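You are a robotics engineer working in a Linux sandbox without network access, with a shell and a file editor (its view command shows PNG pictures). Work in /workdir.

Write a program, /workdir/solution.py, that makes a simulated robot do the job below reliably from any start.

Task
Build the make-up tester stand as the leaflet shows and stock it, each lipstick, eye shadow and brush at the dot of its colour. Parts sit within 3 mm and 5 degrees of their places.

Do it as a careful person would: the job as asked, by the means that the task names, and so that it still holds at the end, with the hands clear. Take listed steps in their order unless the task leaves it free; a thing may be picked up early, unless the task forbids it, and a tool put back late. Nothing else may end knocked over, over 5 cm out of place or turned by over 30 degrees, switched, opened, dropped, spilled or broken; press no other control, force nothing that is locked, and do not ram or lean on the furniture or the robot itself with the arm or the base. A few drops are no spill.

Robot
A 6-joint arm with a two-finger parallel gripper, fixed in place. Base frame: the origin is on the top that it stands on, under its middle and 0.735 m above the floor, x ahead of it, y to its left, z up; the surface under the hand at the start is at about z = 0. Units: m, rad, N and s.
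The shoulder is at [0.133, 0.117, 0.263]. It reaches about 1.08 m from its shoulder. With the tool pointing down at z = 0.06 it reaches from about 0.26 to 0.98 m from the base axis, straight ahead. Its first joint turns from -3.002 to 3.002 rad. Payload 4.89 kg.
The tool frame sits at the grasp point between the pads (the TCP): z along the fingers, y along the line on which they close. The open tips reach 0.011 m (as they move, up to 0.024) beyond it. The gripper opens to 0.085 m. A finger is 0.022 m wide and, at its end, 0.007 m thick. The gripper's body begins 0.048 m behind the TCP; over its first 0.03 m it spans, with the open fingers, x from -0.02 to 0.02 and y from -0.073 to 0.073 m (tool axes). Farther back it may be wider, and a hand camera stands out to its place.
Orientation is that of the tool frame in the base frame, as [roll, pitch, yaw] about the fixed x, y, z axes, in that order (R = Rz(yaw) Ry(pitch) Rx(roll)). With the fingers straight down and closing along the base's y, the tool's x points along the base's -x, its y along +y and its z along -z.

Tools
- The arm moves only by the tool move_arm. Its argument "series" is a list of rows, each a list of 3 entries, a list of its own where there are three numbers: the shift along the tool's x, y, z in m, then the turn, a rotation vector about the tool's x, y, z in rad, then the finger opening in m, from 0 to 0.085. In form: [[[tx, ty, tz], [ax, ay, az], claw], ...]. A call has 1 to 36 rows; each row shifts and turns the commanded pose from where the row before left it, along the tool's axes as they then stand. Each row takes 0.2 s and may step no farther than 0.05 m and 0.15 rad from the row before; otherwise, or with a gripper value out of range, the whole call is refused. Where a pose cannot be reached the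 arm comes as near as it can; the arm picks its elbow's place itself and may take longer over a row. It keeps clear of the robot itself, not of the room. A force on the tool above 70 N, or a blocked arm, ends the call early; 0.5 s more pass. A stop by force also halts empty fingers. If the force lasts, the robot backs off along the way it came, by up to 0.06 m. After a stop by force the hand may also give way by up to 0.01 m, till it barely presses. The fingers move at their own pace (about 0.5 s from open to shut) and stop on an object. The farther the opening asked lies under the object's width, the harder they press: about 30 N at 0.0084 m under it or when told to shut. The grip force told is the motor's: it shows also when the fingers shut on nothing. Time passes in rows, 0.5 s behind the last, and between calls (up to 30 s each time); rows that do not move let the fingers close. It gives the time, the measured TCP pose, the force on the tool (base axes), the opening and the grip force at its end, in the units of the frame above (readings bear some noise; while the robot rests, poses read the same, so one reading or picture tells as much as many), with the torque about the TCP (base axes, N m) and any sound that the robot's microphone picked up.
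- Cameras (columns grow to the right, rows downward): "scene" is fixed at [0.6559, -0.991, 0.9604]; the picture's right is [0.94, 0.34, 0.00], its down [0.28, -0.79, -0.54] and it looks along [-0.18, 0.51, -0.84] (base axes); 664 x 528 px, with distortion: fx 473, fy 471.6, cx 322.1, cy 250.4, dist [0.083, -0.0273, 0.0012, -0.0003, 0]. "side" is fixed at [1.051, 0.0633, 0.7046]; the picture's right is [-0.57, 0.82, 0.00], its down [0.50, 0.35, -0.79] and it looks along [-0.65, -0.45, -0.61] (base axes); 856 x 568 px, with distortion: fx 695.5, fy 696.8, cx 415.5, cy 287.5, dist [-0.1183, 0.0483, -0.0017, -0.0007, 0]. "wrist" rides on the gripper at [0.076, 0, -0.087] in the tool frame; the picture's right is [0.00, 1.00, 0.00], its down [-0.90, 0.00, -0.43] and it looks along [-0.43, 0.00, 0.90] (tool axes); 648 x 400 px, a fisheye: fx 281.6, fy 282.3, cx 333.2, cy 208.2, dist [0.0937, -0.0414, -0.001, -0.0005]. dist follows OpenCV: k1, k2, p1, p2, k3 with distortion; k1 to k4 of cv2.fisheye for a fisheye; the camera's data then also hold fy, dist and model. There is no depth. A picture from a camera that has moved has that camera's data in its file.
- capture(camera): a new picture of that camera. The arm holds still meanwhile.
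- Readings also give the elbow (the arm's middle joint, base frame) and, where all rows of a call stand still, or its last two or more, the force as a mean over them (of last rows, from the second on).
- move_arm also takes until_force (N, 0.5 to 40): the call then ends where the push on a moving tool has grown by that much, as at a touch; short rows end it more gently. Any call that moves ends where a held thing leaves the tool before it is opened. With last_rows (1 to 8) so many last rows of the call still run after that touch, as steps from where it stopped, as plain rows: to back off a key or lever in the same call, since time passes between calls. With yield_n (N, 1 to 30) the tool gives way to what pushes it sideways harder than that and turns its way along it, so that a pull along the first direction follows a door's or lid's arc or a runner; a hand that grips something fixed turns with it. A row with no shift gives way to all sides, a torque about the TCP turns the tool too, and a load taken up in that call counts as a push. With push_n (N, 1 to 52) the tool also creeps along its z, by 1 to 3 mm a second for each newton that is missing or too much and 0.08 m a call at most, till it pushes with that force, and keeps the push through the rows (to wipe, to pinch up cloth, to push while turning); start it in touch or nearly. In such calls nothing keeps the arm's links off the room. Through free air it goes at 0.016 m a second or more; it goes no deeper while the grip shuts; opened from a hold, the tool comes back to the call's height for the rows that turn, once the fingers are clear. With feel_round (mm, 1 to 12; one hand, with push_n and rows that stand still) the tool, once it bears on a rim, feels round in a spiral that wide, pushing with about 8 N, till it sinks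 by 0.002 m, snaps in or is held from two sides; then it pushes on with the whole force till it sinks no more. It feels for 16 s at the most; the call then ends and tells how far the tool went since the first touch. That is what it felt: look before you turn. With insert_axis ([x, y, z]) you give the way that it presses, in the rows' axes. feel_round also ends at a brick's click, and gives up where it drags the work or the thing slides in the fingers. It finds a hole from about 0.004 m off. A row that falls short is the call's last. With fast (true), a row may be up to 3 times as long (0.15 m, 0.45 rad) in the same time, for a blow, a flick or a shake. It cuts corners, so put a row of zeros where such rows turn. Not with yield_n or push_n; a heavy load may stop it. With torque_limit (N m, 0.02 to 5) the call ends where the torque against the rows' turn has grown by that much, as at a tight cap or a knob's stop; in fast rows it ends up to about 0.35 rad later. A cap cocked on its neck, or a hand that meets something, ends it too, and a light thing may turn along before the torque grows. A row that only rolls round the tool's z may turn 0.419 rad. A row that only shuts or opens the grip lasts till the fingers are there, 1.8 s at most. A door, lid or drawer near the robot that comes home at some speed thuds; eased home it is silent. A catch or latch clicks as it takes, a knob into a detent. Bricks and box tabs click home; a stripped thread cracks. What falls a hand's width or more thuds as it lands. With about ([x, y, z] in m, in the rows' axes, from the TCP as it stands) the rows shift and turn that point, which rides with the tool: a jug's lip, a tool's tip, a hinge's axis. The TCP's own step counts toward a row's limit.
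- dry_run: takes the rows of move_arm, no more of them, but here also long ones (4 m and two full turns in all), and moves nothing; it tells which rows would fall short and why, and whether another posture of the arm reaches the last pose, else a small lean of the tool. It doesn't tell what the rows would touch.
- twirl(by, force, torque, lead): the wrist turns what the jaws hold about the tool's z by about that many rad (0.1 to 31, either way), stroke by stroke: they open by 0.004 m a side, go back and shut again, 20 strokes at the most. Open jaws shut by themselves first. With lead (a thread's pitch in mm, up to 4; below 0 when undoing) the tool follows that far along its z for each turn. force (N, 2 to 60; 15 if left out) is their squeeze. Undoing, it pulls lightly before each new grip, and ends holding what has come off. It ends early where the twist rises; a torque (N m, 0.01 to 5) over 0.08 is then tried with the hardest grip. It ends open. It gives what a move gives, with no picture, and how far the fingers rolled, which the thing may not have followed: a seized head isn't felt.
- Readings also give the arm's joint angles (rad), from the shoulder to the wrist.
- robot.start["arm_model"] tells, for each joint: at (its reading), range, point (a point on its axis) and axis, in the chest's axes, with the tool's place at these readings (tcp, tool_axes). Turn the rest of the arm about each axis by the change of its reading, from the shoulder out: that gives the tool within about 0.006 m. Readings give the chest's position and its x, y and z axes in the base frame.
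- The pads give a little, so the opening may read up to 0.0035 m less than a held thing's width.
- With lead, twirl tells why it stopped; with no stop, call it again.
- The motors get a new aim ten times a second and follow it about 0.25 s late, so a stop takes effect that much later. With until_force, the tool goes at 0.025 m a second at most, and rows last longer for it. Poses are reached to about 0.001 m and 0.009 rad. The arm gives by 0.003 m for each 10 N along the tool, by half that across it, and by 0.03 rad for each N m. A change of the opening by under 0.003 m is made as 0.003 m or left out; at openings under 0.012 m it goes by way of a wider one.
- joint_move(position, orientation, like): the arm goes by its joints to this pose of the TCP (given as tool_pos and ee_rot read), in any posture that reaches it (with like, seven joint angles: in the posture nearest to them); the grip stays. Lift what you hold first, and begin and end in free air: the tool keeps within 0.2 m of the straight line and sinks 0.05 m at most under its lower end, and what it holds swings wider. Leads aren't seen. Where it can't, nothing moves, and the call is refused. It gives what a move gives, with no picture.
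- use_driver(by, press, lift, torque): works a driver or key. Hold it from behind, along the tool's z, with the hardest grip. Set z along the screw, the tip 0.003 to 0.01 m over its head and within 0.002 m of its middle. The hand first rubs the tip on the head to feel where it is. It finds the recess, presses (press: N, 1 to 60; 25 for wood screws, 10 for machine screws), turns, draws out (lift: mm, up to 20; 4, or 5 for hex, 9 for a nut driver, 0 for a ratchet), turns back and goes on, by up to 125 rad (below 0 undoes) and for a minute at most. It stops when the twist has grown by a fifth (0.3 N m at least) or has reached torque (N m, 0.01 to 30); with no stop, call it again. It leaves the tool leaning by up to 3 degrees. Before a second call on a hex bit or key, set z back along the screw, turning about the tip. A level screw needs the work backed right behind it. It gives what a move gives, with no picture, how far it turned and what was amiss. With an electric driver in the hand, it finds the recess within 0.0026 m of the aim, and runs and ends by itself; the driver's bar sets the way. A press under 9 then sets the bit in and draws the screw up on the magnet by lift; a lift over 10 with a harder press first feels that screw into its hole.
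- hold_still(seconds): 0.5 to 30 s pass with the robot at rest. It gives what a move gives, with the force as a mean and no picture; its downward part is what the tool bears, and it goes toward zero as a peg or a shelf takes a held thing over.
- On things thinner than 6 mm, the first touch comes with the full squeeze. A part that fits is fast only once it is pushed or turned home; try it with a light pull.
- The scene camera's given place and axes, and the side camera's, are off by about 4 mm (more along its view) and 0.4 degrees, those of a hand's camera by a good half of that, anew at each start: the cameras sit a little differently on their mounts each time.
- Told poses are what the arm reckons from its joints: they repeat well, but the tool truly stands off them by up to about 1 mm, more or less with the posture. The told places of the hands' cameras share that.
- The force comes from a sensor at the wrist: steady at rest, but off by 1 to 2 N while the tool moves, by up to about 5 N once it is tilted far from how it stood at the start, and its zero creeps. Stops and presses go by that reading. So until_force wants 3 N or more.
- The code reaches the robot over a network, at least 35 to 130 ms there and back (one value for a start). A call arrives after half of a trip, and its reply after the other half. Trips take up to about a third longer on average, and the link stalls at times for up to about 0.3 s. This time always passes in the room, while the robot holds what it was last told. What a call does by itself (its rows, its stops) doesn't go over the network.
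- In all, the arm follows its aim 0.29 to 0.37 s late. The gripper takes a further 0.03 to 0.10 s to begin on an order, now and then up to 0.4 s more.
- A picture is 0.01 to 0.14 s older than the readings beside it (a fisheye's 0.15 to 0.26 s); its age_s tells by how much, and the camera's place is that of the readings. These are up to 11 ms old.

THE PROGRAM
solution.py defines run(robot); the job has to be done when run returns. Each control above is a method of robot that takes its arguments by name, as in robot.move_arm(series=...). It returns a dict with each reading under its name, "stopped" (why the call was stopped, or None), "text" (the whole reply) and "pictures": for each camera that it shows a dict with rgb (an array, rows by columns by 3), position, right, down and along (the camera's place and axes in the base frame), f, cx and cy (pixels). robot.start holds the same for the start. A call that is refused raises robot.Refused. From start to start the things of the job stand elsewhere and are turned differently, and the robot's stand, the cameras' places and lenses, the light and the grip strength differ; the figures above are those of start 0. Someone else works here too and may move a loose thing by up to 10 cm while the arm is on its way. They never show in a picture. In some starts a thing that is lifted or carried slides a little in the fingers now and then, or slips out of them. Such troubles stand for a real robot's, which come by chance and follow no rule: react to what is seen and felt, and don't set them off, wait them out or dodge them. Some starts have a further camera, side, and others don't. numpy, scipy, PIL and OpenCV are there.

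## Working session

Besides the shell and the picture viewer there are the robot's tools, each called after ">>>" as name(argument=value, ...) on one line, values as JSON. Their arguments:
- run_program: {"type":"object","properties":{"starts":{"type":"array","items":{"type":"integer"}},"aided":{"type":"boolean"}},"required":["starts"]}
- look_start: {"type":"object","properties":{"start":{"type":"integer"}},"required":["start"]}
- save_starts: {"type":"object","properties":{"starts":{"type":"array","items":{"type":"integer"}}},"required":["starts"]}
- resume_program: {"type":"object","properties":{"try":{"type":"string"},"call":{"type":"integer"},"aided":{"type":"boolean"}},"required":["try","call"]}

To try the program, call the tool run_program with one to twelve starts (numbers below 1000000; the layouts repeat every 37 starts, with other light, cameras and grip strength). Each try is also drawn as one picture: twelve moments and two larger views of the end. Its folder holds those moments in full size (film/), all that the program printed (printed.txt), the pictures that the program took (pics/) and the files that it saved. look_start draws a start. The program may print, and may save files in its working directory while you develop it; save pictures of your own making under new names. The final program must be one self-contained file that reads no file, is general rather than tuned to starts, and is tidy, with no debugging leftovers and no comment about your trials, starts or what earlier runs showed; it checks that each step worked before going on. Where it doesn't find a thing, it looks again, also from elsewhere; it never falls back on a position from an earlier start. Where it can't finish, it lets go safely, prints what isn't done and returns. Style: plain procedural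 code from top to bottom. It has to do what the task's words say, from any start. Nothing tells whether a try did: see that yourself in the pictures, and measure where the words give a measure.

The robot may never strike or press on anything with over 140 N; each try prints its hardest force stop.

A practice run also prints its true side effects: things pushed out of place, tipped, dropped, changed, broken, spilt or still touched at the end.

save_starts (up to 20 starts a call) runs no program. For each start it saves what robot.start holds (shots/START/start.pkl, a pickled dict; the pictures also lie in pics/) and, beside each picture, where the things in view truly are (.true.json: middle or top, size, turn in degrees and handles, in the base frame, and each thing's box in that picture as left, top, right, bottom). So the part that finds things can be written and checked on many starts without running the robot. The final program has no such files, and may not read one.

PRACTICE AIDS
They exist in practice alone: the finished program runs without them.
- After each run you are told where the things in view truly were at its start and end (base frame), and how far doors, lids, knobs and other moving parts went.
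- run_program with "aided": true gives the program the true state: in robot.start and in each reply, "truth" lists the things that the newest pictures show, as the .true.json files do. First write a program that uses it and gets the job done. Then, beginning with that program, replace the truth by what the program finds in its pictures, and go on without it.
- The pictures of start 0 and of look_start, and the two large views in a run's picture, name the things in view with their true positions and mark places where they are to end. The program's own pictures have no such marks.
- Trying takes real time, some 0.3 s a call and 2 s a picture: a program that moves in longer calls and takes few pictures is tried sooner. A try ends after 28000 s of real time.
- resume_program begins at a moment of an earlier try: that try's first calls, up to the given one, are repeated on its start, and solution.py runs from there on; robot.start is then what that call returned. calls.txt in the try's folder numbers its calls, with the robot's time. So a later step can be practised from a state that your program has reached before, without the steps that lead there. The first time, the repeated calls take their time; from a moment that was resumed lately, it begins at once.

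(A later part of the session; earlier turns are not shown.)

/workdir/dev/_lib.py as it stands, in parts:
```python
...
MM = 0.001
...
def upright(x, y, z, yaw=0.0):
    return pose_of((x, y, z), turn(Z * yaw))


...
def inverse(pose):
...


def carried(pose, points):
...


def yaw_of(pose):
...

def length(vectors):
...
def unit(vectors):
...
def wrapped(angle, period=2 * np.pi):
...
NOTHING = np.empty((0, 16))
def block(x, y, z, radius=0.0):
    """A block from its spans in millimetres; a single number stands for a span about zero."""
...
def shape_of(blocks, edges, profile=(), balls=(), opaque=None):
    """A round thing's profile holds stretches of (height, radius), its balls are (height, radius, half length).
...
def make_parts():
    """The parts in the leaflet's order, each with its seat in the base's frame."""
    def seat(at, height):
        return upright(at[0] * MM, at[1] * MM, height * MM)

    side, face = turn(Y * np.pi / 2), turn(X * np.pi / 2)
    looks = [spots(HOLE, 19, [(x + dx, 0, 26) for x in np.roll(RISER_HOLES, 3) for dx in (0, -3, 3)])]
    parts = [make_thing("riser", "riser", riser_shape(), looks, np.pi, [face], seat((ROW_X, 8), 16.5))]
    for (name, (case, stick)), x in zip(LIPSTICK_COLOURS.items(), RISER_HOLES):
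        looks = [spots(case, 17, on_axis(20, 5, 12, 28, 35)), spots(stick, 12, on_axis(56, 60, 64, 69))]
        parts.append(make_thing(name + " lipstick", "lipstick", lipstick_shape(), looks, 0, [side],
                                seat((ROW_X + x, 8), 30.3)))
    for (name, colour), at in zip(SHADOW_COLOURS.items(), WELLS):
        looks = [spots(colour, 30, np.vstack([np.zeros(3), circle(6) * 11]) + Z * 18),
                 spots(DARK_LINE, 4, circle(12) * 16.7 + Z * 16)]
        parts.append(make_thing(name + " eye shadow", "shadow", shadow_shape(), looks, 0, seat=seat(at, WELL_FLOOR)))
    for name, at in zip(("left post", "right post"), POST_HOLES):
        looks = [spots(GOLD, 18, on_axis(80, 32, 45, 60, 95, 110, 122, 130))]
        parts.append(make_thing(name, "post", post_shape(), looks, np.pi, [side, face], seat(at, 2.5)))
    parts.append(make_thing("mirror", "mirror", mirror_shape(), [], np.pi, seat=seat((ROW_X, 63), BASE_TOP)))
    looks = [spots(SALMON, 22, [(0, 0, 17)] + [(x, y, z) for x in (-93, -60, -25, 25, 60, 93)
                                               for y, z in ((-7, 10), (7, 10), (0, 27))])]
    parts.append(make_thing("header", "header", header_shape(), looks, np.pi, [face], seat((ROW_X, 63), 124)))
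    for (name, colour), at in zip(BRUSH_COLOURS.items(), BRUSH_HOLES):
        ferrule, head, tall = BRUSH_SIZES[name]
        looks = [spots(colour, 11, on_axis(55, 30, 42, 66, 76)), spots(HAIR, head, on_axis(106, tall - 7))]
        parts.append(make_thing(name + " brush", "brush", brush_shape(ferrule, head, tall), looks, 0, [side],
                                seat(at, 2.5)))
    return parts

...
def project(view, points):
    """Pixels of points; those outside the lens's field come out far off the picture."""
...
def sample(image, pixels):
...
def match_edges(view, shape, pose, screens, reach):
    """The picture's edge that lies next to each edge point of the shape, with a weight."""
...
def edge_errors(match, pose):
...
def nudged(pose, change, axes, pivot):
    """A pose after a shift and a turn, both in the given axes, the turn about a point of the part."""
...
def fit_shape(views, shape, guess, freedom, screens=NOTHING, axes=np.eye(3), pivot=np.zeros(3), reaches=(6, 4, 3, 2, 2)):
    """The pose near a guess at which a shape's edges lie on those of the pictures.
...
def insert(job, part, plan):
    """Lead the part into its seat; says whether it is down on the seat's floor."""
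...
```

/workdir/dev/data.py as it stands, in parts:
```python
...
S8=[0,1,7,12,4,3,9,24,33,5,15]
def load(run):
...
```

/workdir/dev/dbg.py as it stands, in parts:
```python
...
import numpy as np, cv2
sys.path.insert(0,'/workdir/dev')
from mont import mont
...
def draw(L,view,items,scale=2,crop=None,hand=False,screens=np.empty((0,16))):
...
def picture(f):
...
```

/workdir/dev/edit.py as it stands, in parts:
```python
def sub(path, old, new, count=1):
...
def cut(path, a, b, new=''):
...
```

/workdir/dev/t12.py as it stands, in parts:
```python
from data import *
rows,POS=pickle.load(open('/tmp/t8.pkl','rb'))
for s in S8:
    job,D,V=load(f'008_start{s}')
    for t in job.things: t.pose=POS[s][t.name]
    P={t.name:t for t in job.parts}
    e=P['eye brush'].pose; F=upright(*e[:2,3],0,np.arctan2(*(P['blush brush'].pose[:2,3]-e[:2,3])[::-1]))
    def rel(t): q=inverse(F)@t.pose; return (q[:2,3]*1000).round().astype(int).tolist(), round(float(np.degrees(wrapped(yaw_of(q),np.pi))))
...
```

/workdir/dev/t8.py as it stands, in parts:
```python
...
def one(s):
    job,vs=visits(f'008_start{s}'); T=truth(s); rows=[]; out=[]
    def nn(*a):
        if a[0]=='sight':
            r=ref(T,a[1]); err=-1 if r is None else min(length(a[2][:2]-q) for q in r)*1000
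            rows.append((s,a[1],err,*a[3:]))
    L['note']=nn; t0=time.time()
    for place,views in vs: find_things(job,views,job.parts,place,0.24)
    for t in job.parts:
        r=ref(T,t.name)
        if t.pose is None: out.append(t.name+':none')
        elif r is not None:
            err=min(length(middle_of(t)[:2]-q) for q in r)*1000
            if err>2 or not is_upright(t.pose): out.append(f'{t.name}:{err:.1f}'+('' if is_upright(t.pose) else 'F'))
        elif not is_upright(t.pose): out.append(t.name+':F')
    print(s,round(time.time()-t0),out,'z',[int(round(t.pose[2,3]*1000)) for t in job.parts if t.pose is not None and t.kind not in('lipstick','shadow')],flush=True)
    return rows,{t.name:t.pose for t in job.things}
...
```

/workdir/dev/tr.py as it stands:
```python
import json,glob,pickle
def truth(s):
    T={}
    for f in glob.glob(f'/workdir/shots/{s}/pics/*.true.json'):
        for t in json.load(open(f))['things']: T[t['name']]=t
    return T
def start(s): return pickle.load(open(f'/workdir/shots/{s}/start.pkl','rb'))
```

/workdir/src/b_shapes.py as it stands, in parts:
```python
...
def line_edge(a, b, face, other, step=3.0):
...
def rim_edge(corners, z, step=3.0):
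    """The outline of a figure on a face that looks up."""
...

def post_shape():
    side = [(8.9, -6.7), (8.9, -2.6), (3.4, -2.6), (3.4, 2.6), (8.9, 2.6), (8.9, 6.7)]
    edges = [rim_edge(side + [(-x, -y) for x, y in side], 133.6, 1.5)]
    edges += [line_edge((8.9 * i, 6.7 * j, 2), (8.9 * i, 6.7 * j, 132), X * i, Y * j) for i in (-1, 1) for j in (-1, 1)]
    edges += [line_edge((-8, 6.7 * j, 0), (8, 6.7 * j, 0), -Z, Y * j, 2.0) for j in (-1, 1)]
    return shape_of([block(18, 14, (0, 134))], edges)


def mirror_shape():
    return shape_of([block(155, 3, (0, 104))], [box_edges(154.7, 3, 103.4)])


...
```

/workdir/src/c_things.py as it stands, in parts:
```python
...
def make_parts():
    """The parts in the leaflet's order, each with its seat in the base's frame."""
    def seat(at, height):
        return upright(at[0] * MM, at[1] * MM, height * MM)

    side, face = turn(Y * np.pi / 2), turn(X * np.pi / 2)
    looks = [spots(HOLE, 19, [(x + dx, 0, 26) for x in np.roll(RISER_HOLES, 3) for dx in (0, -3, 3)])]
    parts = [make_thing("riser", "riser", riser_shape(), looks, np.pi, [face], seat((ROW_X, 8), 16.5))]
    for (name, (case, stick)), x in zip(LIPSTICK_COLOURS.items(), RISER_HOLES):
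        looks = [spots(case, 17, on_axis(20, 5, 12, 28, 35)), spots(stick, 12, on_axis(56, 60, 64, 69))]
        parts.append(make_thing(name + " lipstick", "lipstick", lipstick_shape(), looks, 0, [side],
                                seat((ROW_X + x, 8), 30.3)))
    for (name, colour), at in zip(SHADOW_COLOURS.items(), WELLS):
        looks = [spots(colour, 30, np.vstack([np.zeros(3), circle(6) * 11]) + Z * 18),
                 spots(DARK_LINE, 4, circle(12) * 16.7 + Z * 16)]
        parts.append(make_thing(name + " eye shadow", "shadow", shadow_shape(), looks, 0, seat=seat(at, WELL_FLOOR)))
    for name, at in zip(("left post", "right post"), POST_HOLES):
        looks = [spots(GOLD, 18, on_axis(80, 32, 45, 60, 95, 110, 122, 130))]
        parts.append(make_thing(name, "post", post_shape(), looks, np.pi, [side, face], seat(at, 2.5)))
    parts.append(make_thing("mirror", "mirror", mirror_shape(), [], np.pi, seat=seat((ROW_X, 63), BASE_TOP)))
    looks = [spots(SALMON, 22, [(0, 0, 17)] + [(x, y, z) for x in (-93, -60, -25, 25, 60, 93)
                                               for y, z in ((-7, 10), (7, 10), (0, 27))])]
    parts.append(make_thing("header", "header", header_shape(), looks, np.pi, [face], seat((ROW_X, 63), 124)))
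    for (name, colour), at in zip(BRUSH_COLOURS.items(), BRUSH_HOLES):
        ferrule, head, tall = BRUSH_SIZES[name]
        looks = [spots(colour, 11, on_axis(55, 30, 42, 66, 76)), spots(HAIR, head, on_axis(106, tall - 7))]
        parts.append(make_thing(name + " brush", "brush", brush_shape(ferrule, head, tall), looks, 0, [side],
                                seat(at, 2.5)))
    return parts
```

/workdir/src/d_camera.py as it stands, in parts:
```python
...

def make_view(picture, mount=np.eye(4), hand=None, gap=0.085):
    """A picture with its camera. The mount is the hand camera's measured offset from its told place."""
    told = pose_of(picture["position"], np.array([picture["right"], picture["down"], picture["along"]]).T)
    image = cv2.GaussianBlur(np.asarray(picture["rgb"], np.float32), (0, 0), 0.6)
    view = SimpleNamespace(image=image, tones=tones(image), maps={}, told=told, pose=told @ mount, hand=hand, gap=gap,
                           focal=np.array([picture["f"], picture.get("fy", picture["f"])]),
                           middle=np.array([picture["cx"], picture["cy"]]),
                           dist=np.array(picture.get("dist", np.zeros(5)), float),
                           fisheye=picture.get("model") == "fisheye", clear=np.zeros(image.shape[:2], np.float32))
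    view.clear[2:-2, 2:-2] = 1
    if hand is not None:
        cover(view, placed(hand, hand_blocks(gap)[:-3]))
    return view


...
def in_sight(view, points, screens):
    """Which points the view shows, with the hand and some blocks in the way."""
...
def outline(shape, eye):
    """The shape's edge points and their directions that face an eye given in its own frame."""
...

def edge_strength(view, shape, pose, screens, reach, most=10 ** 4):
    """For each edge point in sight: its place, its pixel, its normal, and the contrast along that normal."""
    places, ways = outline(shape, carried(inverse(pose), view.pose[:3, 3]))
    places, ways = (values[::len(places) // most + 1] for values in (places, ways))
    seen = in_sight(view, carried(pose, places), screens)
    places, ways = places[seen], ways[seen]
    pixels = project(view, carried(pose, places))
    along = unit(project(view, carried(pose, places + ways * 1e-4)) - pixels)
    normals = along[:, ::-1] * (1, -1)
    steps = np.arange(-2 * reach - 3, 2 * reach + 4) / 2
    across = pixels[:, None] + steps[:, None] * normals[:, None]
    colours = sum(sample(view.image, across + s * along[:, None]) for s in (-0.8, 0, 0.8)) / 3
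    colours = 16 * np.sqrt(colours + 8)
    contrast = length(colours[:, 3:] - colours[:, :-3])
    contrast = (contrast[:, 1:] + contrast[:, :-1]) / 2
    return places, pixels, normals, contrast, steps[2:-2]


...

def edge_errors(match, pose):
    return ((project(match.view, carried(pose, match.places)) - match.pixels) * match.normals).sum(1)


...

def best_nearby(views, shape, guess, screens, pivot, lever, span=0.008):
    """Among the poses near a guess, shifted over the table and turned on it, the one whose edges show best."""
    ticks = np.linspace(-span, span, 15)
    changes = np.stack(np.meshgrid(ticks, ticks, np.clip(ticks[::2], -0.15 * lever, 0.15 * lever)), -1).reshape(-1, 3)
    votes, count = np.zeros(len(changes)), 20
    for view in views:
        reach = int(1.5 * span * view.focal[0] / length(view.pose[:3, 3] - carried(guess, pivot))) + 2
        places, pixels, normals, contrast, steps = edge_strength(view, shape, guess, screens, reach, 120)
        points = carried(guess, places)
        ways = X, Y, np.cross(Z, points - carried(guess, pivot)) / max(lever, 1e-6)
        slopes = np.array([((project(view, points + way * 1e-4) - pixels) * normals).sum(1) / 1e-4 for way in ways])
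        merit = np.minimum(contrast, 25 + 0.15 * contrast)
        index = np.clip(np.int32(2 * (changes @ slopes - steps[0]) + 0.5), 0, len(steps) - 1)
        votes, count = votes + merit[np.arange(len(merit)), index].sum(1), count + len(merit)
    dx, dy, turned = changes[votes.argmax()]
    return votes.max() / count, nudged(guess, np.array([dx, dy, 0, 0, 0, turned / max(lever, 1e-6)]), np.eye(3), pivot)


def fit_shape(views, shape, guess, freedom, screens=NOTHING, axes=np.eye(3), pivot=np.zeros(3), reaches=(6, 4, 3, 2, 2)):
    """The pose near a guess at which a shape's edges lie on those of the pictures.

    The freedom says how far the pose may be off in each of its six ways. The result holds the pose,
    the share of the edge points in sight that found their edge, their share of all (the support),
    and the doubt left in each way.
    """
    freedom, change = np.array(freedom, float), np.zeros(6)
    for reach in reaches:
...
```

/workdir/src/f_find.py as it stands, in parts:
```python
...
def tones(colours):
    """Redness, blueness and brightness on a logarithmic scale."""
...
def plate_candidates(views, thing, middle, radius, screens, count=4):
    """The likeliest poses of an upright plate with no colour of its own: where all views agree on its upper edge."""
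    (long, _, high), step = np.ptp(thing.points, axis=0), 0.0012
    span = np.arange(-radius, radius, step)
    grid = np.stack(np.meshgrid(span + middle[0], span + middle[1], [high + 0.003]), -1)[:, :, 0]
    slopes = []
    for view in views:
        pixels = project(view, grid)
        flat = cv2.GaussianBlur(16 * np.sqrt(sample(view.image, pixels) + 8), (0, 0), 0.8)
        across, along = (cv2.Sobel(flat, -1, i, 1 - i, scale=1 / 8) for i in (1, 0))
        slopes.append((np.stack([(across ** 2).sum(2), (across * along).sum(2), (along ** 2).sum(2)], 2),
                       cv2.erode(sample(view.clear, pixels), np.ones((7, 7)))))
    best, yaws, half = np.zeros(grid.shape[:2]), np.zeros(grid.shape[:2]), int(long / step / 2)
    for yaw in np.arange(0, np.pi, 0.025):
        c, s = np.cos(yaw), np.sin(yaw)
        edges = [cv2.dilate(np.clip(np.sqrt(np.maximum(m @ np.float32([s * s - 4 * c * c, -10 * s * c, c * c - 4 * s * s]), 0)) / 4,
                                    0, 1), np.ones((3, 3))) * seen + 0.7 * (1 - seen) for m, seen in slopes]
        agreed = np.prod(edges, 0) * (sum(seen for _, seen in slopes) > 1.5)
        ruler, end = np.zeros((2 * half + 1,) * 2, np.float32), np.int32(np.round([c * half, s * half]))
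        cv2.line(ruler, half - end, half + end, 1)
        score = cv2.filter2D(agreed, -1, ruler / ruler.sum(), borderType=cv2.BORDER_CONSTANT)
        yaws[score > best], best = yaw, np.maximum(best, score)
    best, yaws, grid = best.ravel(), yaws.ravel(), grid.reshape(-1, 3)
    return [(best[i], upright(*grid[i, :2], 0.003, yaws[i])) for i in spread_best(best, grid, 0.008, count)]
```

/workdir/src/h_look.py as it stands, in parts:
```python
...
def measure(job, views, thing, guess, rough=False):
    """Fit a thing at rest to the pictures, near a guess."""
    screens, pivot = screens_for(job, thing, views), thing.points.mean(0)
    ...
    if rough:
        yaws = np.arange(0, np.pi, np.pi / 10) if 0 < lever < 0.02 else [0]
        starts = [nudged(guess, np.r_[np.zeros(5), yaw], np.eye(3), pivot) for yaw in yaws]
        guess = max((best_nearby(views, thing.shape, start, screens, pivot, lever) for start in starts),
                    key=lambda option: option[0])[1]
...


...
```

View /workdir/v/a.png

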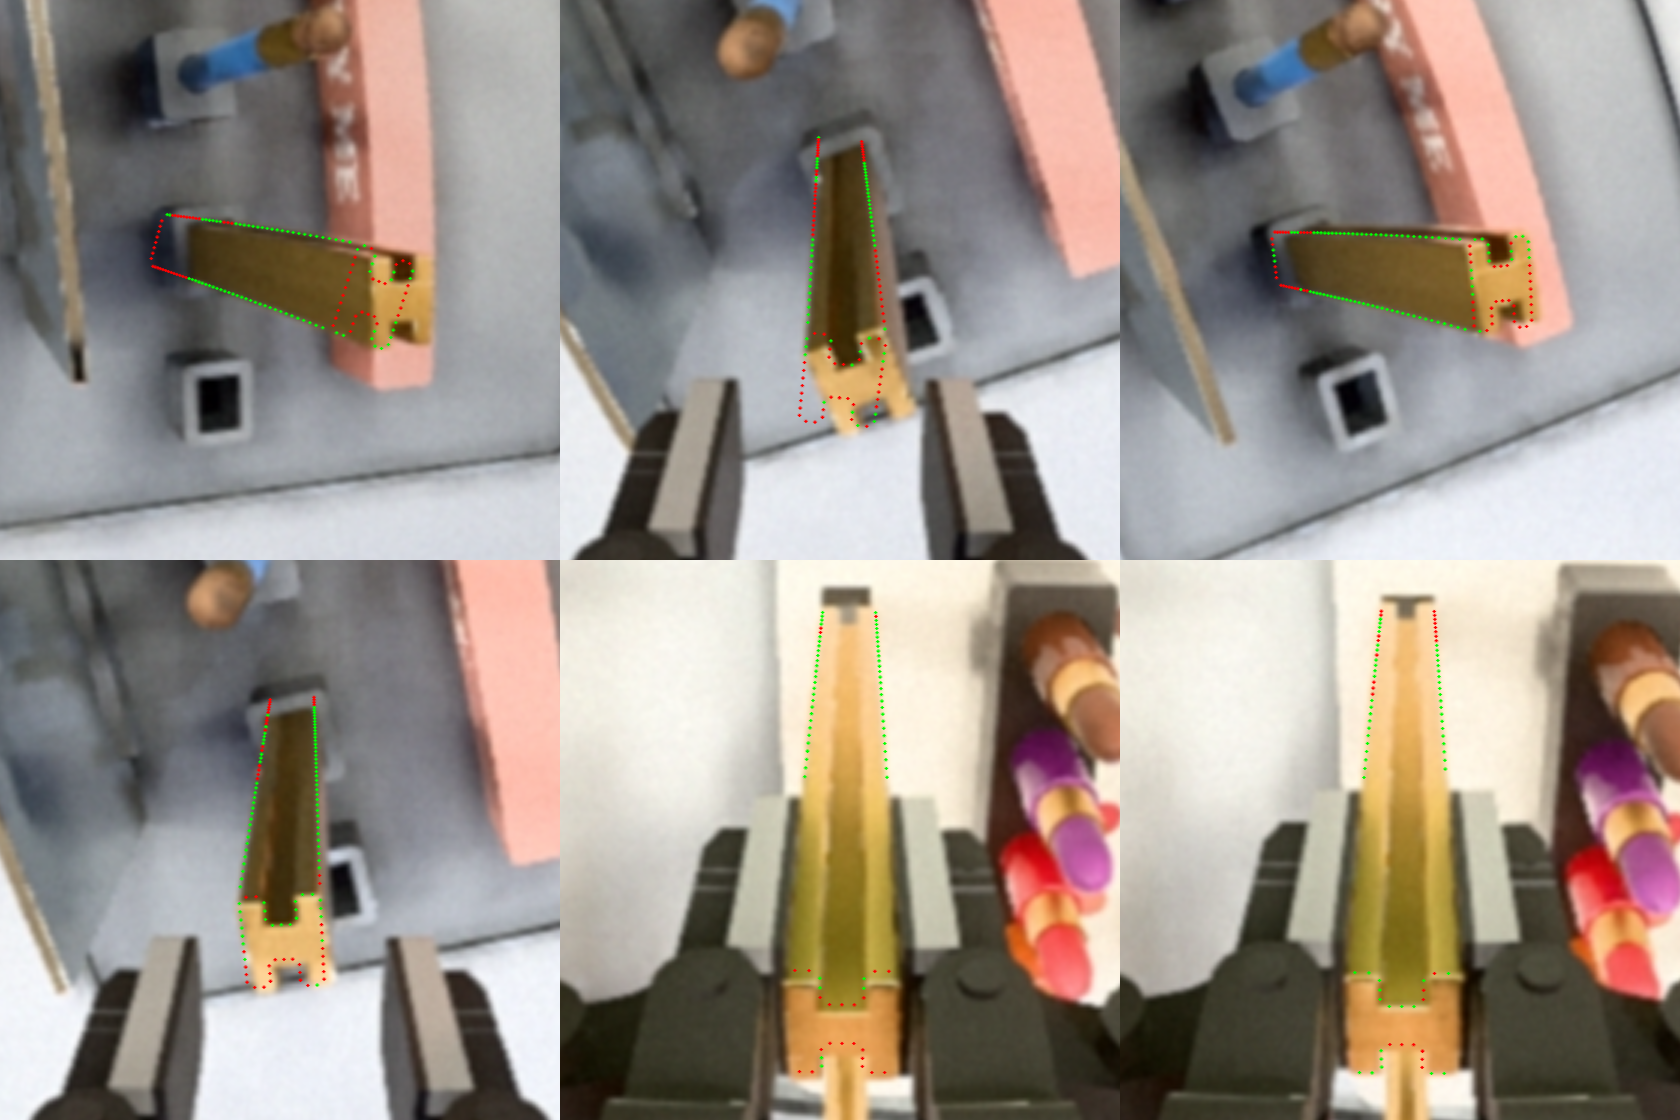

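```bash
cd /workdir; cat > dev/post.py <<'E'
from data import *
job,D,V=load('009_start7')
def mk(p):
    a,b,c,g,H=p
    side = [(a, -b), (a, -g), (c, -g), (c, g), (a, g), (a, b)]
    cor=side + [(-x, -y) for x, y in side]
    def le(a_,b_,f,o,n):
        a_,b_=np.array(a_,float),np.array(b_,float); sh=(np.arange(n)[:,None]+.75)/(n+.5)
        return np.hstack([(a_+sh*(b_-a_))*MM,np.tile(np.r_[unit(b_-a_),f,o],(n,1))])
    ns=[3,3,3,3,3,10]*2
    edges=[le((*u,H),(*v,H),Z,Z,n) for u,v,n in zip(cor,cor[1:]+cor[:1],ns)]
    edges+=[le((a*i,b*j,26),(a*i,b*j,H-2),X*i,Y*j,30) for i in(-1,1) for j in(-1,1)]
    return shape_of([block(18,14,(0,H))],edges)
sets=[([74,75],D['log'][76]['poses']['right post']),([76],None),([77],None),([70],None),([71],D['log'][72]['poses']['left post'])]
sets=[(ii,p if p is not None else D['log'][ii[0]+1 if ii[0]!=70 else 70]['hand']*0+D['log'][ii[0]]['hand']@D['log'][ii[0]]['hold']) for ii,p in sets]
# left post in tray: scan yaw
p=np.array([8.9,6.7,3.4,2.6,133.6]); sh=mk(p)
def scan(ii,g):
    best=[]
    for yaw in np.arange(0,np.pi,0.1):
      for dz in(0.004,):
        s=upright(g[0,3],g[1,3],dz,yaw)
        f=fit_shape([V[i] for i in ii],sh,s,[.004,.004,.002,.01,.01,.08],pivot=Z*.13,reaches=(6,4,3,2,2)); best.append((f.share,yaw_of(f.pose),f.pose))
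    best.sort(key=lambda b:-b[0]); print(ii,[(round(b[0],2),round(np.degrees(b[1])%180)) for b in best[:6]],'logged',np.degrees(yaw_of(g))%180); return best[0][2]
sets.append(([68,69],scan([68,69],D['log'][70]['poses']['left post']))); sets.append(([72,73],scan([72,73],D['log'][74]['poses']['right post']))); sets[0]=([74,75],scan([74,75],sets[0][1]))
poses=[s[1] for s in sets]
for reach in (8,5,3,2,2):
    sh=mk(p); M=[]
    for (ii,_),ps in zip(sets,poses):
        for i in ii:
            m=match_edges(V[i],sh,ps,NOTHING,reach); m.idx=[int(length(sh.edges[:,:3]-q).argmin()) for q in m.places]; m.k=[s[0] for s in sets].index(ii); M.append(m)
    def err(x):
        e=mk(p+x[:5]).edges[:,:3]; out=[x[:5]/3]
        for m in M:
            m.places=e[m.idx]; out.append(edge_errors(m,nudged(poses[m.k],x[5+6*m.k:11+6*m.k]*1e-3*np.array([1,1,1,10,10,30]),np.eye(3),Z*.13))*np.sqrt(m.weights))
        return np.concatenate(out+[x[5:]/2])
    x=least_squares(err,np.zeros(5+6*len(sets)),loss='cauchy',f_scale=.3*reach).x
    p=p+x[:5]; poses=[nudged(q,x[5+6*k:11+6*k]*1e-3*np.array([1,1,1,10,10,30]),np.eye(3),Z*.13) for k,q in enumerate(poses)]
    print(p.round(2),[round(q[2,3]*1000,1) for q in poses],np.median(abs(err(x))))
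sh=mk(p); ims=[draw(L,V[i],[(sh,ps)],3,(420,560)) for (ii,_),ps in zip(sets,poses) for i in ii][:8]
cv2.imwrite('/workdir/v/a.png',np.vstack([np.hstack(ims[:4]),np.hstack(ims[4:])]))
E
python3 dev/post.py
```

```text
[68, 69] [(np.float32(0.69), 90), (np.float32(0.69), 91), (np.float32(0.69), 91), (np.float32(0.68), 90), (np.float32(0.5), 79), (np.float32(0.49), 121)] logged 83.41398505086207
[72, 73] [(np.float32(0.52), 56), (np.float32(0.51), 69), (np.float32(0.5), 65), (np.float32(0.46), 82), (np.float32(0.43), 86), (np.float32(0.43), 52)] logged 61.1105628333382
[74, 75] [(np.float32(0.74), 80), (np.float32(0.71), 82), (np.float32(0.7), 81), (np.float32(0.69), 78), (np.float32(0.64), 62), (np.float32(0.62), 64)] logged 75.410503428706
[  8.98   6.44   4.15   2.7  134.75] [np.float64(3.4), np.float64(38.5), np.float64(30.3), np.float64(37.3), np.float64(6.7), np.float64(3.2), np.float64(5.1)] 0.761454688581047
[  8.92   6.5    4.05   2.62 135.2 ] [np.float64(3.0), np.float64(38.9), np.float64(31.0), np.float64(37.6), np.float64(6.9), np.float64(2.7), np.float64(4.6)] 0.4265382984244615
[  8.92   6.51   4.     2.62 135.42] [np.float64(2.9), np.float64(39.3), np.float64(30.9), np.float64(37.7), np.float64(7.2), np.float64(2.5), np.float64(4.1)] 0.33577638309468477
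[  8.99   6.51   4.01   2.64 135.58] [np.float64(2.8), np.float64(39.4), np.float64(30.6), np.float64(37.9), np.float64(9.1), np.float64(2.2), np.float64(3.9)] 0.2578125290258295
[  9.02   6.51   3.97   2.66 135.64] [np.float64(2.7), np.float64(39.6), np.float64(30.5), np.float64(37.7), np.float64(9.4), np.float64(2.2), np.float64(3.8)] 0.2561394093788928
```

View /workdir/v/a.png

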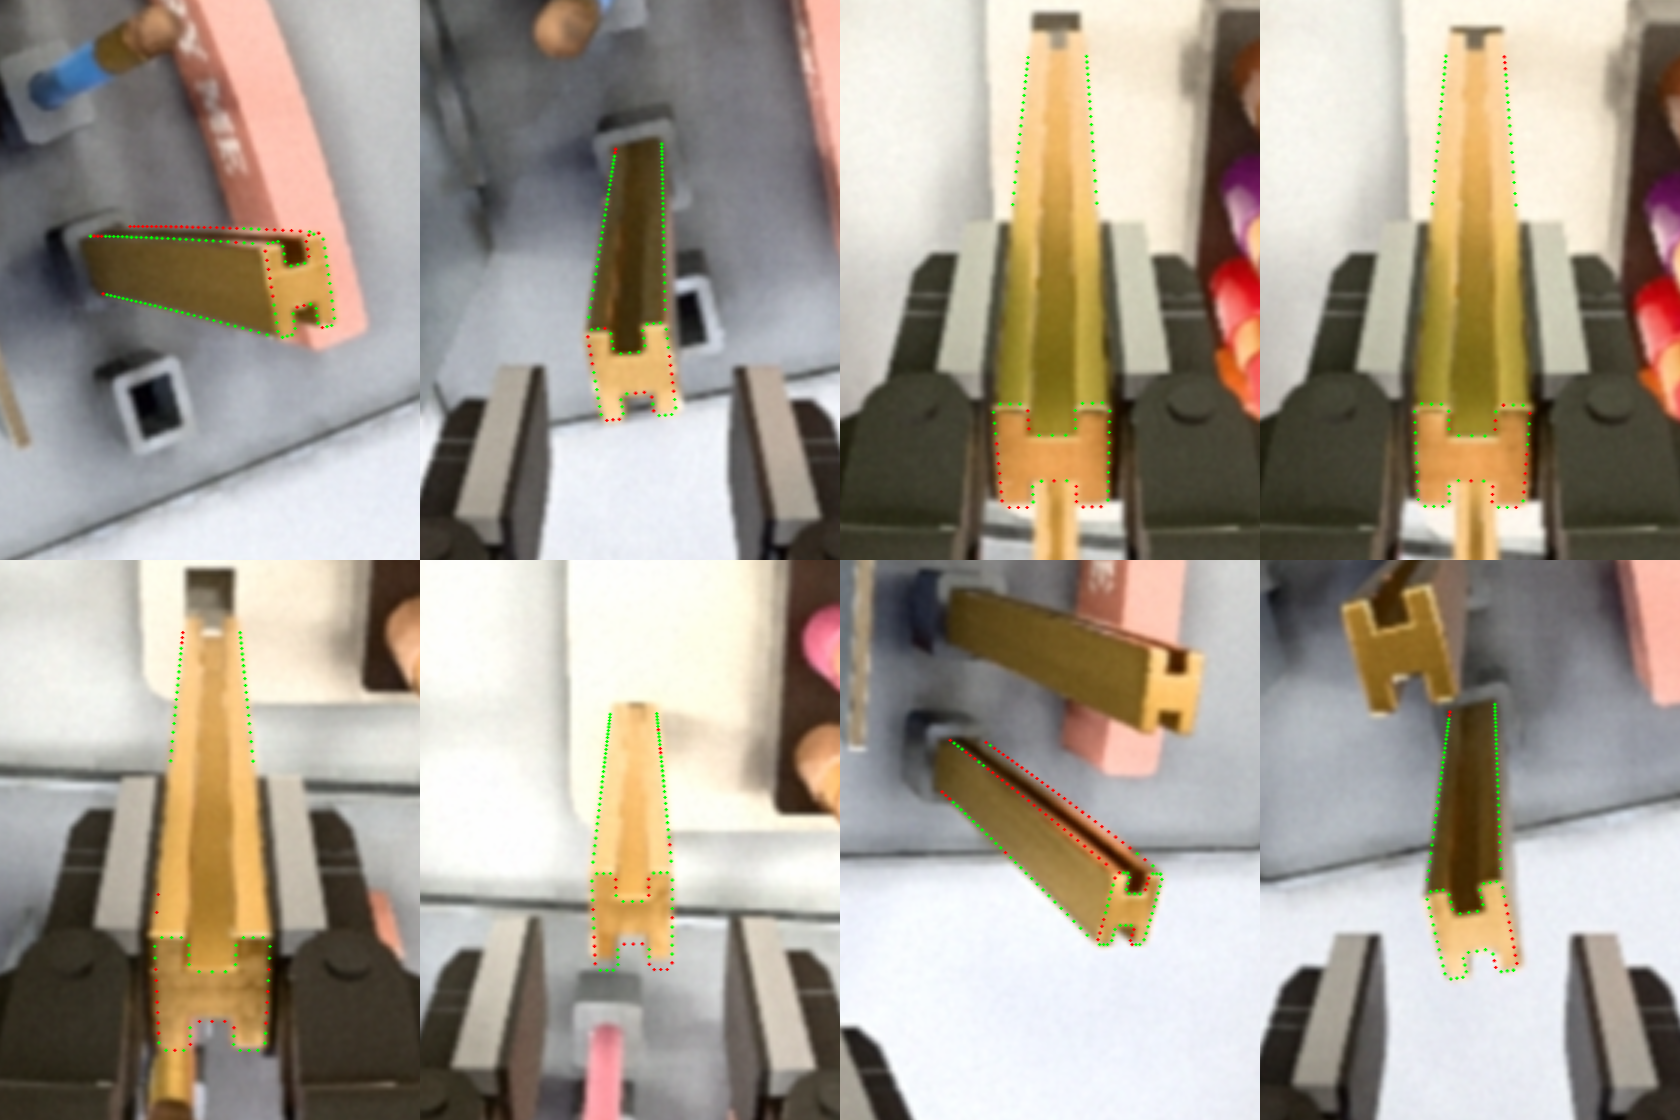

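```bash
cd /workdir; grep -E "grip None|=====" runs/009*/notes.txt | cut -c1-120 | paste - - | awk '{print $3,$4,$5,$(NF-4),$(NF-3)}' | head -14
cat > dev/hdr.py <<'E'
from data import *
rows,POS=pickle.load(open('/tmp/t8.pkl','rb'))
out=[]
for s in S8:
    job,D,V=load(f'008_start{s}'); row=[]
    for name,(w,h,t) in (('header',(200,34,11.3)),):
      pose=POS[s][name]
      # turn so that +y points to the posts
      if (inverse(pose)@POS[s]['eye brush'])[1,3]<0: pose=pose@upright(0,0,0,np.pi)
      for side in(1,-1):
        best=max(range(len(D['log'])),key=lambda i:(lambda e:side*e[1]/length(e)**2*(length(e[:2])<0.35))(carried(inverse(pose),(D['log'][i]['hand']@job.camera)[:3,3])))
        g=np.stack(np.meshgrid(np.linspace(side*w/2,-side*w/2,500),[side*t],np.linspace(h,0,85),indexing='xy'),-1)[0].swapaxes(0,1)*MM
        row.append(sample(V[best].image,project(V[best],carried(pose,g)))[...,::-1])
    out.append(np.hstack(row))
cv2.imwrite('/workdir/v/a.png',np.vstack(out))
E
python3 dev/hdr.py
```

```text
riser 91.6 grip 0.03 32.4
beige lipstick 123.7 0.0177 26.1
pink lipstick 157.1 0.0177 27.8
orange lipstick 191.4 0.018 27.8
red lipstick 224.2 0.0177 27.4
purple lipstick 255.3 0.018 27.7
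brown lipstick 310.7 0.0177 28.1
blue eye shadow 0.0357 36.9
teal eye shadow 0.036 36.9
green eye shadow 0.036 37.7
yellow eye shadow 0.036 37.5
grey eye shadow 0.036 37.2
left post 488.8 0.0144 31.9
right post 527.7 0.0183 37.6[ WARN:0@1.051] global loadsave.cpp:1063 imwrite_ Unsupported depth image for selected encoder is fallbacked to CV_8U.
```

View /workdir/v/a.png

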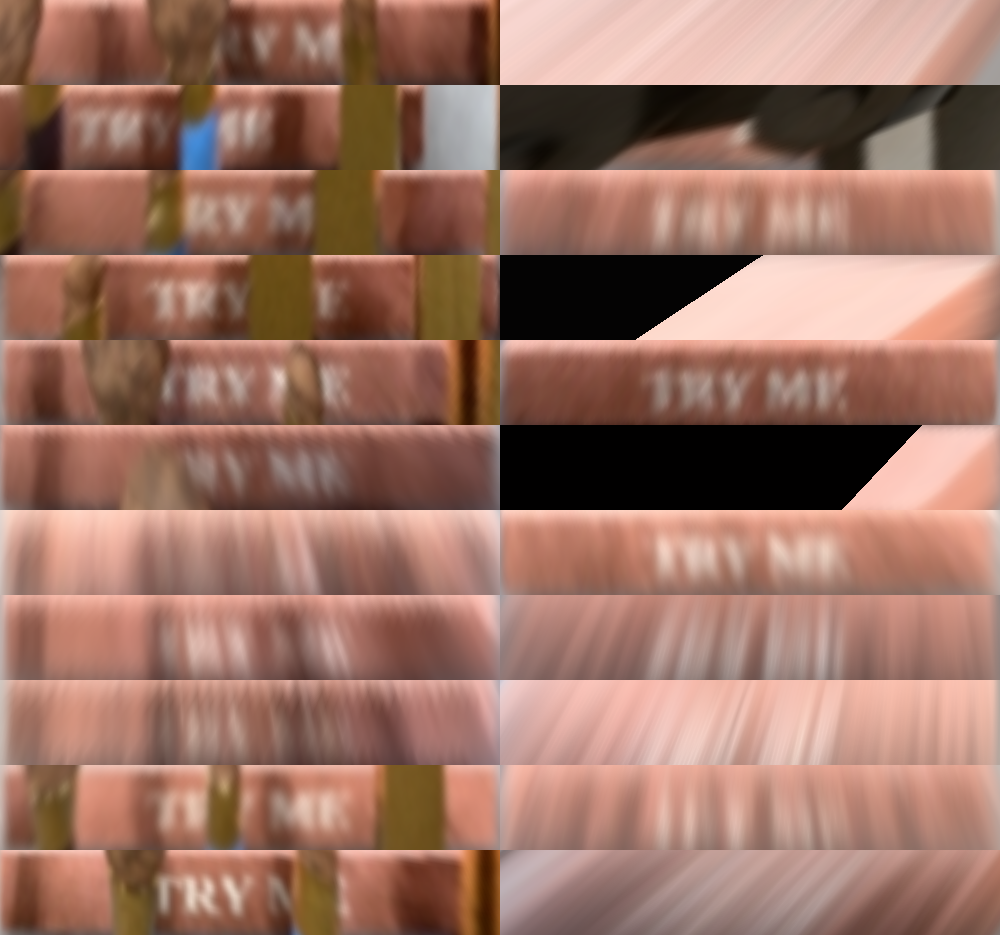

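```bash
cd /workdir; cat > /tmp/e.py <<'E'
import sys; sys.path.insert(0,'/workdir/dev')
from edit import *
cut('src/b_shapes.py','def post_shape','def mirror_shape','''def post_shape():
    side = [(9, -6.6), (9, -2.65), (4, -2.65), (4, 2.65), (9, 2.65), (9, 6.6)]
    edges = [rim_edge(side + [(-x, -y) for x, y in side], 134.2, 1.0)]
    for i, j in product((-1, 1), (-1, 1)):
        edges += [line_edge((9 * i, 6.6 * j, 2), (9 * i, 6.6 * j, 132), X * i, Y * j, 4.0),
                  line_edge((9 * i, 2.65 * j, 0), (9 * i, 6.6 * j, 0), -Z, X * i, 1.0),
                  line_edge((0, 6.6 * j, 0), (9 * i, 6.6 * j, 0), -Z, Y * j, 2.0)]
    return shape_of([block(18, 14, (0, 134))], edges)


''')
cut('src/d_camera.py','def edge_strength','def edge_errors','''def edge_points(view, shape, pose, screens, most=10 ** 4):
    """For each edge point in sight: its place, its pixel, and the edge's direction and normal in the picture."""
    places, ways = outline(shape, carried(inverse(pose), view.pose[:3, 3]))
    places, ways = (values[::len(places) // most + 1] for values in (places, ways))
    seen = in_sight(view, carried(pose, places), screens)
    places, ways = places[seen], ways[seen]
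    pixels = project(view, carried(pose, places))
    along = unit(project(view, carried(pose, places + ways * 1e-4)) - pixels)
    return places, pixels, along, along[:, ::-1] * (1, -1)


def match_edges(view, shape, pose, screens, reach):
    """The picture's edge that lies next to each edge point of the shape, with a weight."""
    places, pixels, along, normals = edge_points(view, shape, pose, screens)
    steps = np.arange(-2 * reach - 3, 2 * reach + 4) / 2
    across = pixels[:, None] + steps[:, None] * normals[:, None]
    colours = evened(sum(sample(view.image, across + s * along[:, None]) for s in (-0.8, 0, 0.8)) / 3)
    contrast = length(colours[:, 3:] - colours[:, :-3])
    contrast, steps = (contrast[:, 1:] + contrast[:, :-1]) / 2, steps[3:-3]
    left, middle, right = contrast[:, :-2], contrast[:, 1:-1], contrast[:, 2:]
    merit = np.minimum(middle, 40 + 0.2 * middle) * np.exp(-0.5 * (steps / (0.7 * reach)) ** 2)
    best = (merit * (middle >= left) * (middle > right)).argmax(1)[:, None]
    left, middle, right = (np.take_along_axis(v, best, 1)[:, 0] for v in (left, middle, right))
    offset = steps[best[:, 0]] + 0.25 * (right - left) / np.maximum(2 * middle - left - right, 1e-6)
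    weights = np.clip((middle - 4) / 16, 0, 1) * (middle >= left) * (middle > right)
    return SimpleNamespace(view=view, places=places, normals=normals, weights=weights,
                           pixels=pixels + normals * np.clip(offset, -reach, reach)[:, None])


''')
cut('src/d_camera.py','def best_nearby','def fit_shape','''def best_nearby(views, shape, guess, screens, pivot, lever, span=0.008):
    """Among the poses near a guess, shifted over the table and turned on it, the one whose edges show best."""
    ticks = np.linspace(-span, span, 15)
    turns = np.unique(np.clip(ticks[::2], -0.15 * lever, 0.15 * lever))
    changes = np.stack(np.meshgrid(ticks, ticks, turns), -1).reshape(-1, 3)
    votes, count = np.zeros(len(changes)), 20
    for view in views:
        places, pixels, along, normals = edge_points(view, shape, guess, screens, 120)
        points = carried(guess, places)
        ways = X, Y, np.cross(Z, points - carried(guess, pivot)) / max(lever, 1e-6)
        slopes = np.array([(project(view, points + way * 1e-4) - pixels) / 1e-4 for way in ways])
        shown = sample(view.slopes, pixels + np.tensordot(changes, slopes, 1))
        energy = np.einsum("cpk,pk->cp", shown, np.float32(squares(normals) - 0.5 * squares(along)))
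        contrast = 1.5 * np.sqrt(np.maximum(energy, 0))
        votes, count = votes + np.minimum(contrast, 25 + 0.15 * contrast).sum(1), count + len(places)
    dx, dy, turned = changes[votes.argmax()]
    return votes.max() / count, nudged(guess, np.array([dx, dy, 0, 0, 0, turned / max(lever, 1e-6)]), np.eye(3), pivot)


''')
sub('src/d_camera.py','def make_view(','''def evened(colours):
    """Colours on a scale on which the grain is about the same in the dark and in the light."""
    return 16 * np.sqrt(colours + 8)


def slopes_of(image):
    """For each pixel, the products of the colours' slopes along its row and its column."""
    across, down = (cv2.Sobel(evened(image), -1, i, 1 - i, scale=1 / 8) for i in (1, 0))
    return np.stack([(across ** 2).sum(2), (across * down).sum(2), (down ** 2).sum(2)], 2)


def squares(ways):
    """The factors that turn the products of slopes into the squared slope along a direction."""
    return np.stack([ways[..., 0] ** 2, 2 * ways[..., 0] * ways[..., 1], ways[..., 1] ** 2], -1)


def make_view(''')
sub('src/d_camera.py','''tones=tones(image), maps={}, told=told, pose=told @ mount, hand=hand, gap=gap,
''','''tones=tones(image), slopes=slopes_of(image), maps={},
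                           told=told, pose=told @ mount, hand=hand, gap=gap,
''')
cut('src/f_find.py','        flat = cv2.GaussianBlur(16','    best, yaws, half','''        slopes.append((slopes_of(cv2.GaussianBlur(sample(view.image, pixels), (0, 0), 0.8)),
                       cv2.erode(sample(view.clear, pixels), np.ones((7, 7)))))
''')
cut('src/f_find.py','        edges = [cv2.dilate','        agreed =','''        factors = np.float32(squares(np.array([-s, c])) - 4 * squares(np.array([c, s])))
        edges = [cv2.dilate(np.sqrt(np.clip(m @ factors / 16, 0, 1)), np.ones((3, 3))) * seen + 0.7 * (1 - seen)
                 for m, seen in slopes]
''')
sub('src/h_look.py','''        starts = [nudged(guess, np.r_[np.zeros(5), yaw], np.eye(3), pivot) for yaw in yaws]
''','''        starts = [nudged(guess, np.r_[np.zeros(5), yaw], np.eye(3), pivot) for yaw in yaws]
''')
sub('src/c_things.py','[side, face], seat(at, 2.5)','[side, face], seat(at, 4.5)')
sub('dev/t8.py',"    print(s,round","""    e=np.array(T['eye brush']['centre'][:2]); u=np.array(T['blush brush']['centre'][:2])-e
    out.append([int(np.degrees(wrapped(yaw_of(t.pose)-np.arctan2(u[1],u[0]),np.pi))) for t in job.posts if t.pose is not None])
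    print(s,round""")
E
python3 /tmp/e.py; grep -n "0.002\]" src/f_find.py; time python3 dev/t8.py
```

```text
68:    grid = np.stack(np.meshgrid(span + middle[0], span + middle[1], [0.002], [0.0]), -1).reshape(-1, 4)
1 8 ['pink lipstick:2.3F', 'right post:2.0', 'mirror:3.0', 'blush brush:2.1', [0, 1]] z [3, 4, 4, 4, 2, 3, 4, 5]
0 8 [[2, 0]] z [3, 4, 4, 4, 2, 4, 5, 5]
7 7 ['blush brush:2.1', [0, 0]] z [2, 4, 4, 5, 3, 3, 4, 4]
12 9 [[0, 0]] z [4, 5, 4, 4, 3, 3, 6, 5]
4 7 [[0, 0]] z [4, 4, 4, 4, 4, 4, 6, 5]
3 8 ['eye brush:2.2', [-1, 0]] z [4, 4, 4, 2, 2, 4, 5, 5]
9 7 [[0, -1]] z [2, 4, 3, 2, 3, 4, 4, 5]
24 7 ['brown lipstick:39.4', 'right post:2.0', [0, 0]] z [4, 5, 5, 1, 4, 3, 4, 4]
33 8 ['mirror:2.3', [1, 0]] z [3, 4, 3, 2, 3, 4, 6, 4]
5 8 ['mirror:2.1', [0, 0]] z [2, 3, 3, 3, 3, 3, 4, 5]
15 7 ['riser:2.5', 'brown lipstick:2.9', 'green eye shadow:2.3', 'right post:5.3', [0, -10]] z [3, 4, 2, 3, 4, 4, 4, 4]
riser 11 true score/proof/share/count min [0.58 0.53 0.59 0.59] med [0.71 0.81 0.7  0.7 ]
   false top [[1.0, 0.67, 0.84, 0.6, 0.47], [1.0, 0.6, 0.77, 0.66, 0.65], [1.0, 0.62, 0.76, 0.66, 0.66]]
lipstick 64 true score/proof/share/count min [0.2  0.36 0.51 0.48] med [0.6  0.76 0.65 0.65]
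   false top [[1.0, 0.62, 0.8, 0.59, 0.19], [1.0, 0.53, 0.63, 0.73, 0.46], [1.0, 0.53, 0.57, 0.68, 0.68]]
shadow 55 true score/proof/share/count min [0.55 0.66 0.63 0.41] med [0.74 0.91 0.76 0.73]
   false top [[1.0, 0.54, 0.39, 0.76, 0.57], [1.0, 0.6, 0.33, 0.87, 0.87], [1.0, 0.49, 0.36, 0.69, 0.69]]
post 52 true score/proof/share/count min [0.27 0.32 0.51 0.41] med [0.44 0.48 0.71 0.69]
   false top [[1.0, 0.24, 0.26, 0.37, 0.37], [1.0, 0.24, 0.26, 0.37, 0.37], [1.0, 0.24, 0.28, 0.34, 0.34]]
mirror 31 true score/proof/share/count min [0.84 1.   0.41 0.41] med [0.92 1.   0.53 0.53]
   false top [[1.0, 0.87, 1.0, 0.51, 0.51], [1.0, 0.91, 1.0, 0.39, 0.39], [1.0, 0.81, 1.0, 0.37, 0.37]]
header 27 true score/proof/share/count min [0.28 0.33 0.25 0.25] med [0.48 0.69 0.61 0.59]
brush 34 true score/proof/share/count min [0.26 0.33 0.3  0.3 ] med [0.44 0.63 0.59 0.59]
   false top [[1.0, 0.21, 0.29, 0.32, 0.32], [1.0, 0.27, 0.14, 0.59, 0.54], [1.0, 0.26, 0.38, 0.21, 0.2]]
real	0m47.618s
user	1m28.890s
sys	0m0.972s
```

```bash
cd /workdir; python3 - <<'E'
import sys; sys.path.insert(0,'dev')
from tr import truth
T=truth(0); print({k:(v.get('centre'),v.get('size')) for k,v in T.items() if 'lipstick' not in k and 'shadow' not in k})
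E
grep -E "touch|felt|pushed|=====" runs/009*/notes.txt | sed -E 's/stopped in row [0-9]+: [a-z ;,'"'"']*//' | cut -c1-90 | head -30; head -5 runs/009*/calls.txt; cat dev/fake.py
```

```text
{'tester stand base': ([0.409, -0.456, 0.012], [0.27, 0.164, 0.023]), 'bronzer brush': ([0.356, -0.747, 0.071], [0.025, 0.025, 0.134]), 'blush brush': ([0.358, -0.697, 0.067], [0.018, 0.018, 0.125]), 'eye brush': ([0.354, -0.797, 0.062], [0.011, 0.011, 0.115])}
  75.1 ===== riser
 103.2 touch [0.0538, -0.1824, 0.2874] [0.2, 0.0, 0.0] [-0.07, 0.01, 0.02]
 106.6 ===== beige lipstick
 134.9 touch [0.5889, 0.0039, 0.3293] [0.6, -0.2, 1.0] [-0.05, 0.03, 0.01]
 138.9 ===== pink lipstick
 169.0 touch [-0.65, 0.1288, -1.3104] [0.5, 0.2, 1.1] [-0.02, 0.06, -0.01]
 172.9 ===== orange lipstick
 202.8 touch [-0.583, -0.4399, -0.4357] [0.5, 0.1, 1.9] [-0.02, 0.01, 0.01]
 206.8 ===== red lipstick
 236.1 touch [-0.1662, -0.1845, -1.1644] [0.8, -0.2, 1.3] [0.01, 0.07, 0.02]
 240.1 ===== purple lipstick
 265.6 touch [-0.7361, -0.0776, -1.0205] [0.6, -0.3, 1.8] [0.01, 0.03, 0.0]
 269.5 ===== brown lipstick
 322.2 touch [-0.7262, -0.1743, -0.1178] [0.3, 0.0, 1.8] [0.05, 0.01, 0.0]
 326.2 ===== blue eye shadow
 351.6 touch [0.3753, -0.3656, 0.8559] [0.8, -0.7, 1.8] [0.04, 0.08, 0.01]
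 355.0 ===== teal eye shadow
 379.1 touch [-0.0129, 0.3874, 0.4098] [0.7, -0.8, 1.6] [0.06, 0.03, 0.02]
 382.4 ===== green eye shadow
 410.9 touch [0.1128, -0.4814, 0.6969] [1.0, 0.5, 1.7] [-0.03, 0.07, 0.01]
 414.3 ===== yellow eye shadow
 437.7 touch [0.0436, 0.1699, 0.705] [1.1, -0.3, 1.9] [0.06, 0.07, 0.01]
 441.1 ===== grey eye shadow
 467.7 touch [-0.2615, 0.6496, 0.7773] [1.2, -0.5, 2.3] [0.07, 0.15, 0.01]
 471.1 ===== left post
 502.8 touch [-0.6218, 0.0671, 1.9444] [0.5, -0.9, 1.3] [0.01, 0.09, 0.01]
 506.5 ===== right post
 562.4 touch [-0.0465, -0.7944, 2.6537] [1.6, -1.1, 1.1] [-0.02, 0.08, 0.0]
 563.5 pushed 2.5569 [0.7, -1.4, 1.9]
 568.6 touch [-0.3812, 0.0384, 2.3747] [1.1, -0.5, 1.9] [-0.07, 0.1, 0.0]
1 0.1 s capture
2 0.1 s capture
3 0.2 s capture
4 0.7 s capture
5 0.7 s capture
# kinematic stand-in for smoke tests: wrist pictures are warped from the scene picture onto the table plane
from dbg import *
import time
class Fake:
    class Refused(Exception): pass
    def __init__(s,n,L):
        s.L=L; s.start=start(n); s.H=L['hand_pose'](s.start); s.t=0; s.gap=0.085
        s.cam=L['inverse'](s.H)@L['make_view'](s.start['pictures']['wrist']).told; s.scene=L['make_view'](s.start['pictures']['scene'])
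    def move_arm(s,series,**k):
        from scipy.spatial.transform import Rotation as R
        assert 1<=len(series)<=36
        for a,b,g in series:
            assert np.linalg.norm(a)<=0.05 and np.linalg.norm(b)<=0.15
            s.H=s.H@s.L['pose_of'](a,s.L['turn'](b)); s.t+=0.2; s.gap=max(g,0.002)
        return dict(t=s.t,tool_pos=s.H[:3,3].tolist(),ee_rot=R.from_matrix(s.H[:3,:3]).as_euler('xyz').tolist(),stopped=None,finger_gap=s.gap,wrist_force=[0,0,0],text='')
    def capture(s,camera):
        p=dict(s.start['pictures'][camera])
        if camera=='wrist':
            C=s.H@s.cam; p.update(position=C[:3,3],right=C[:3,0],down=C[:3,1],along=C[:3,2]); v=s.L['make_view'](p)
            h,w=v.image.shape[:2]; px=np.stack(np.meshgrid(np.arange(w),np.arange(h)),-1).reshape(-1,2)
            r=s.L['rays'](v,px); P=C[:3,3]+r*((0.02-C[2,3])/np.minimum(r[:,2:],-1e-3))
            p['rgb']=s.L['sample'](s.scene.image,s.L['project'](s.scene,P)).reshape(h,w,3)
        return {'pictures':{camera:p}}
if __name__=='__main__':
    os.chdir('/tmp'); L={'__name__':'x'}; exec(compile(open('/workdir/solution.py').read(),'/workdir/solution.py','exec'),L)
    os.chdir('/tmp'); t0=time.time(); L['run'](Fake(int(sys.argv[1]),L)); print('cpu',time.time()-t0)
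```

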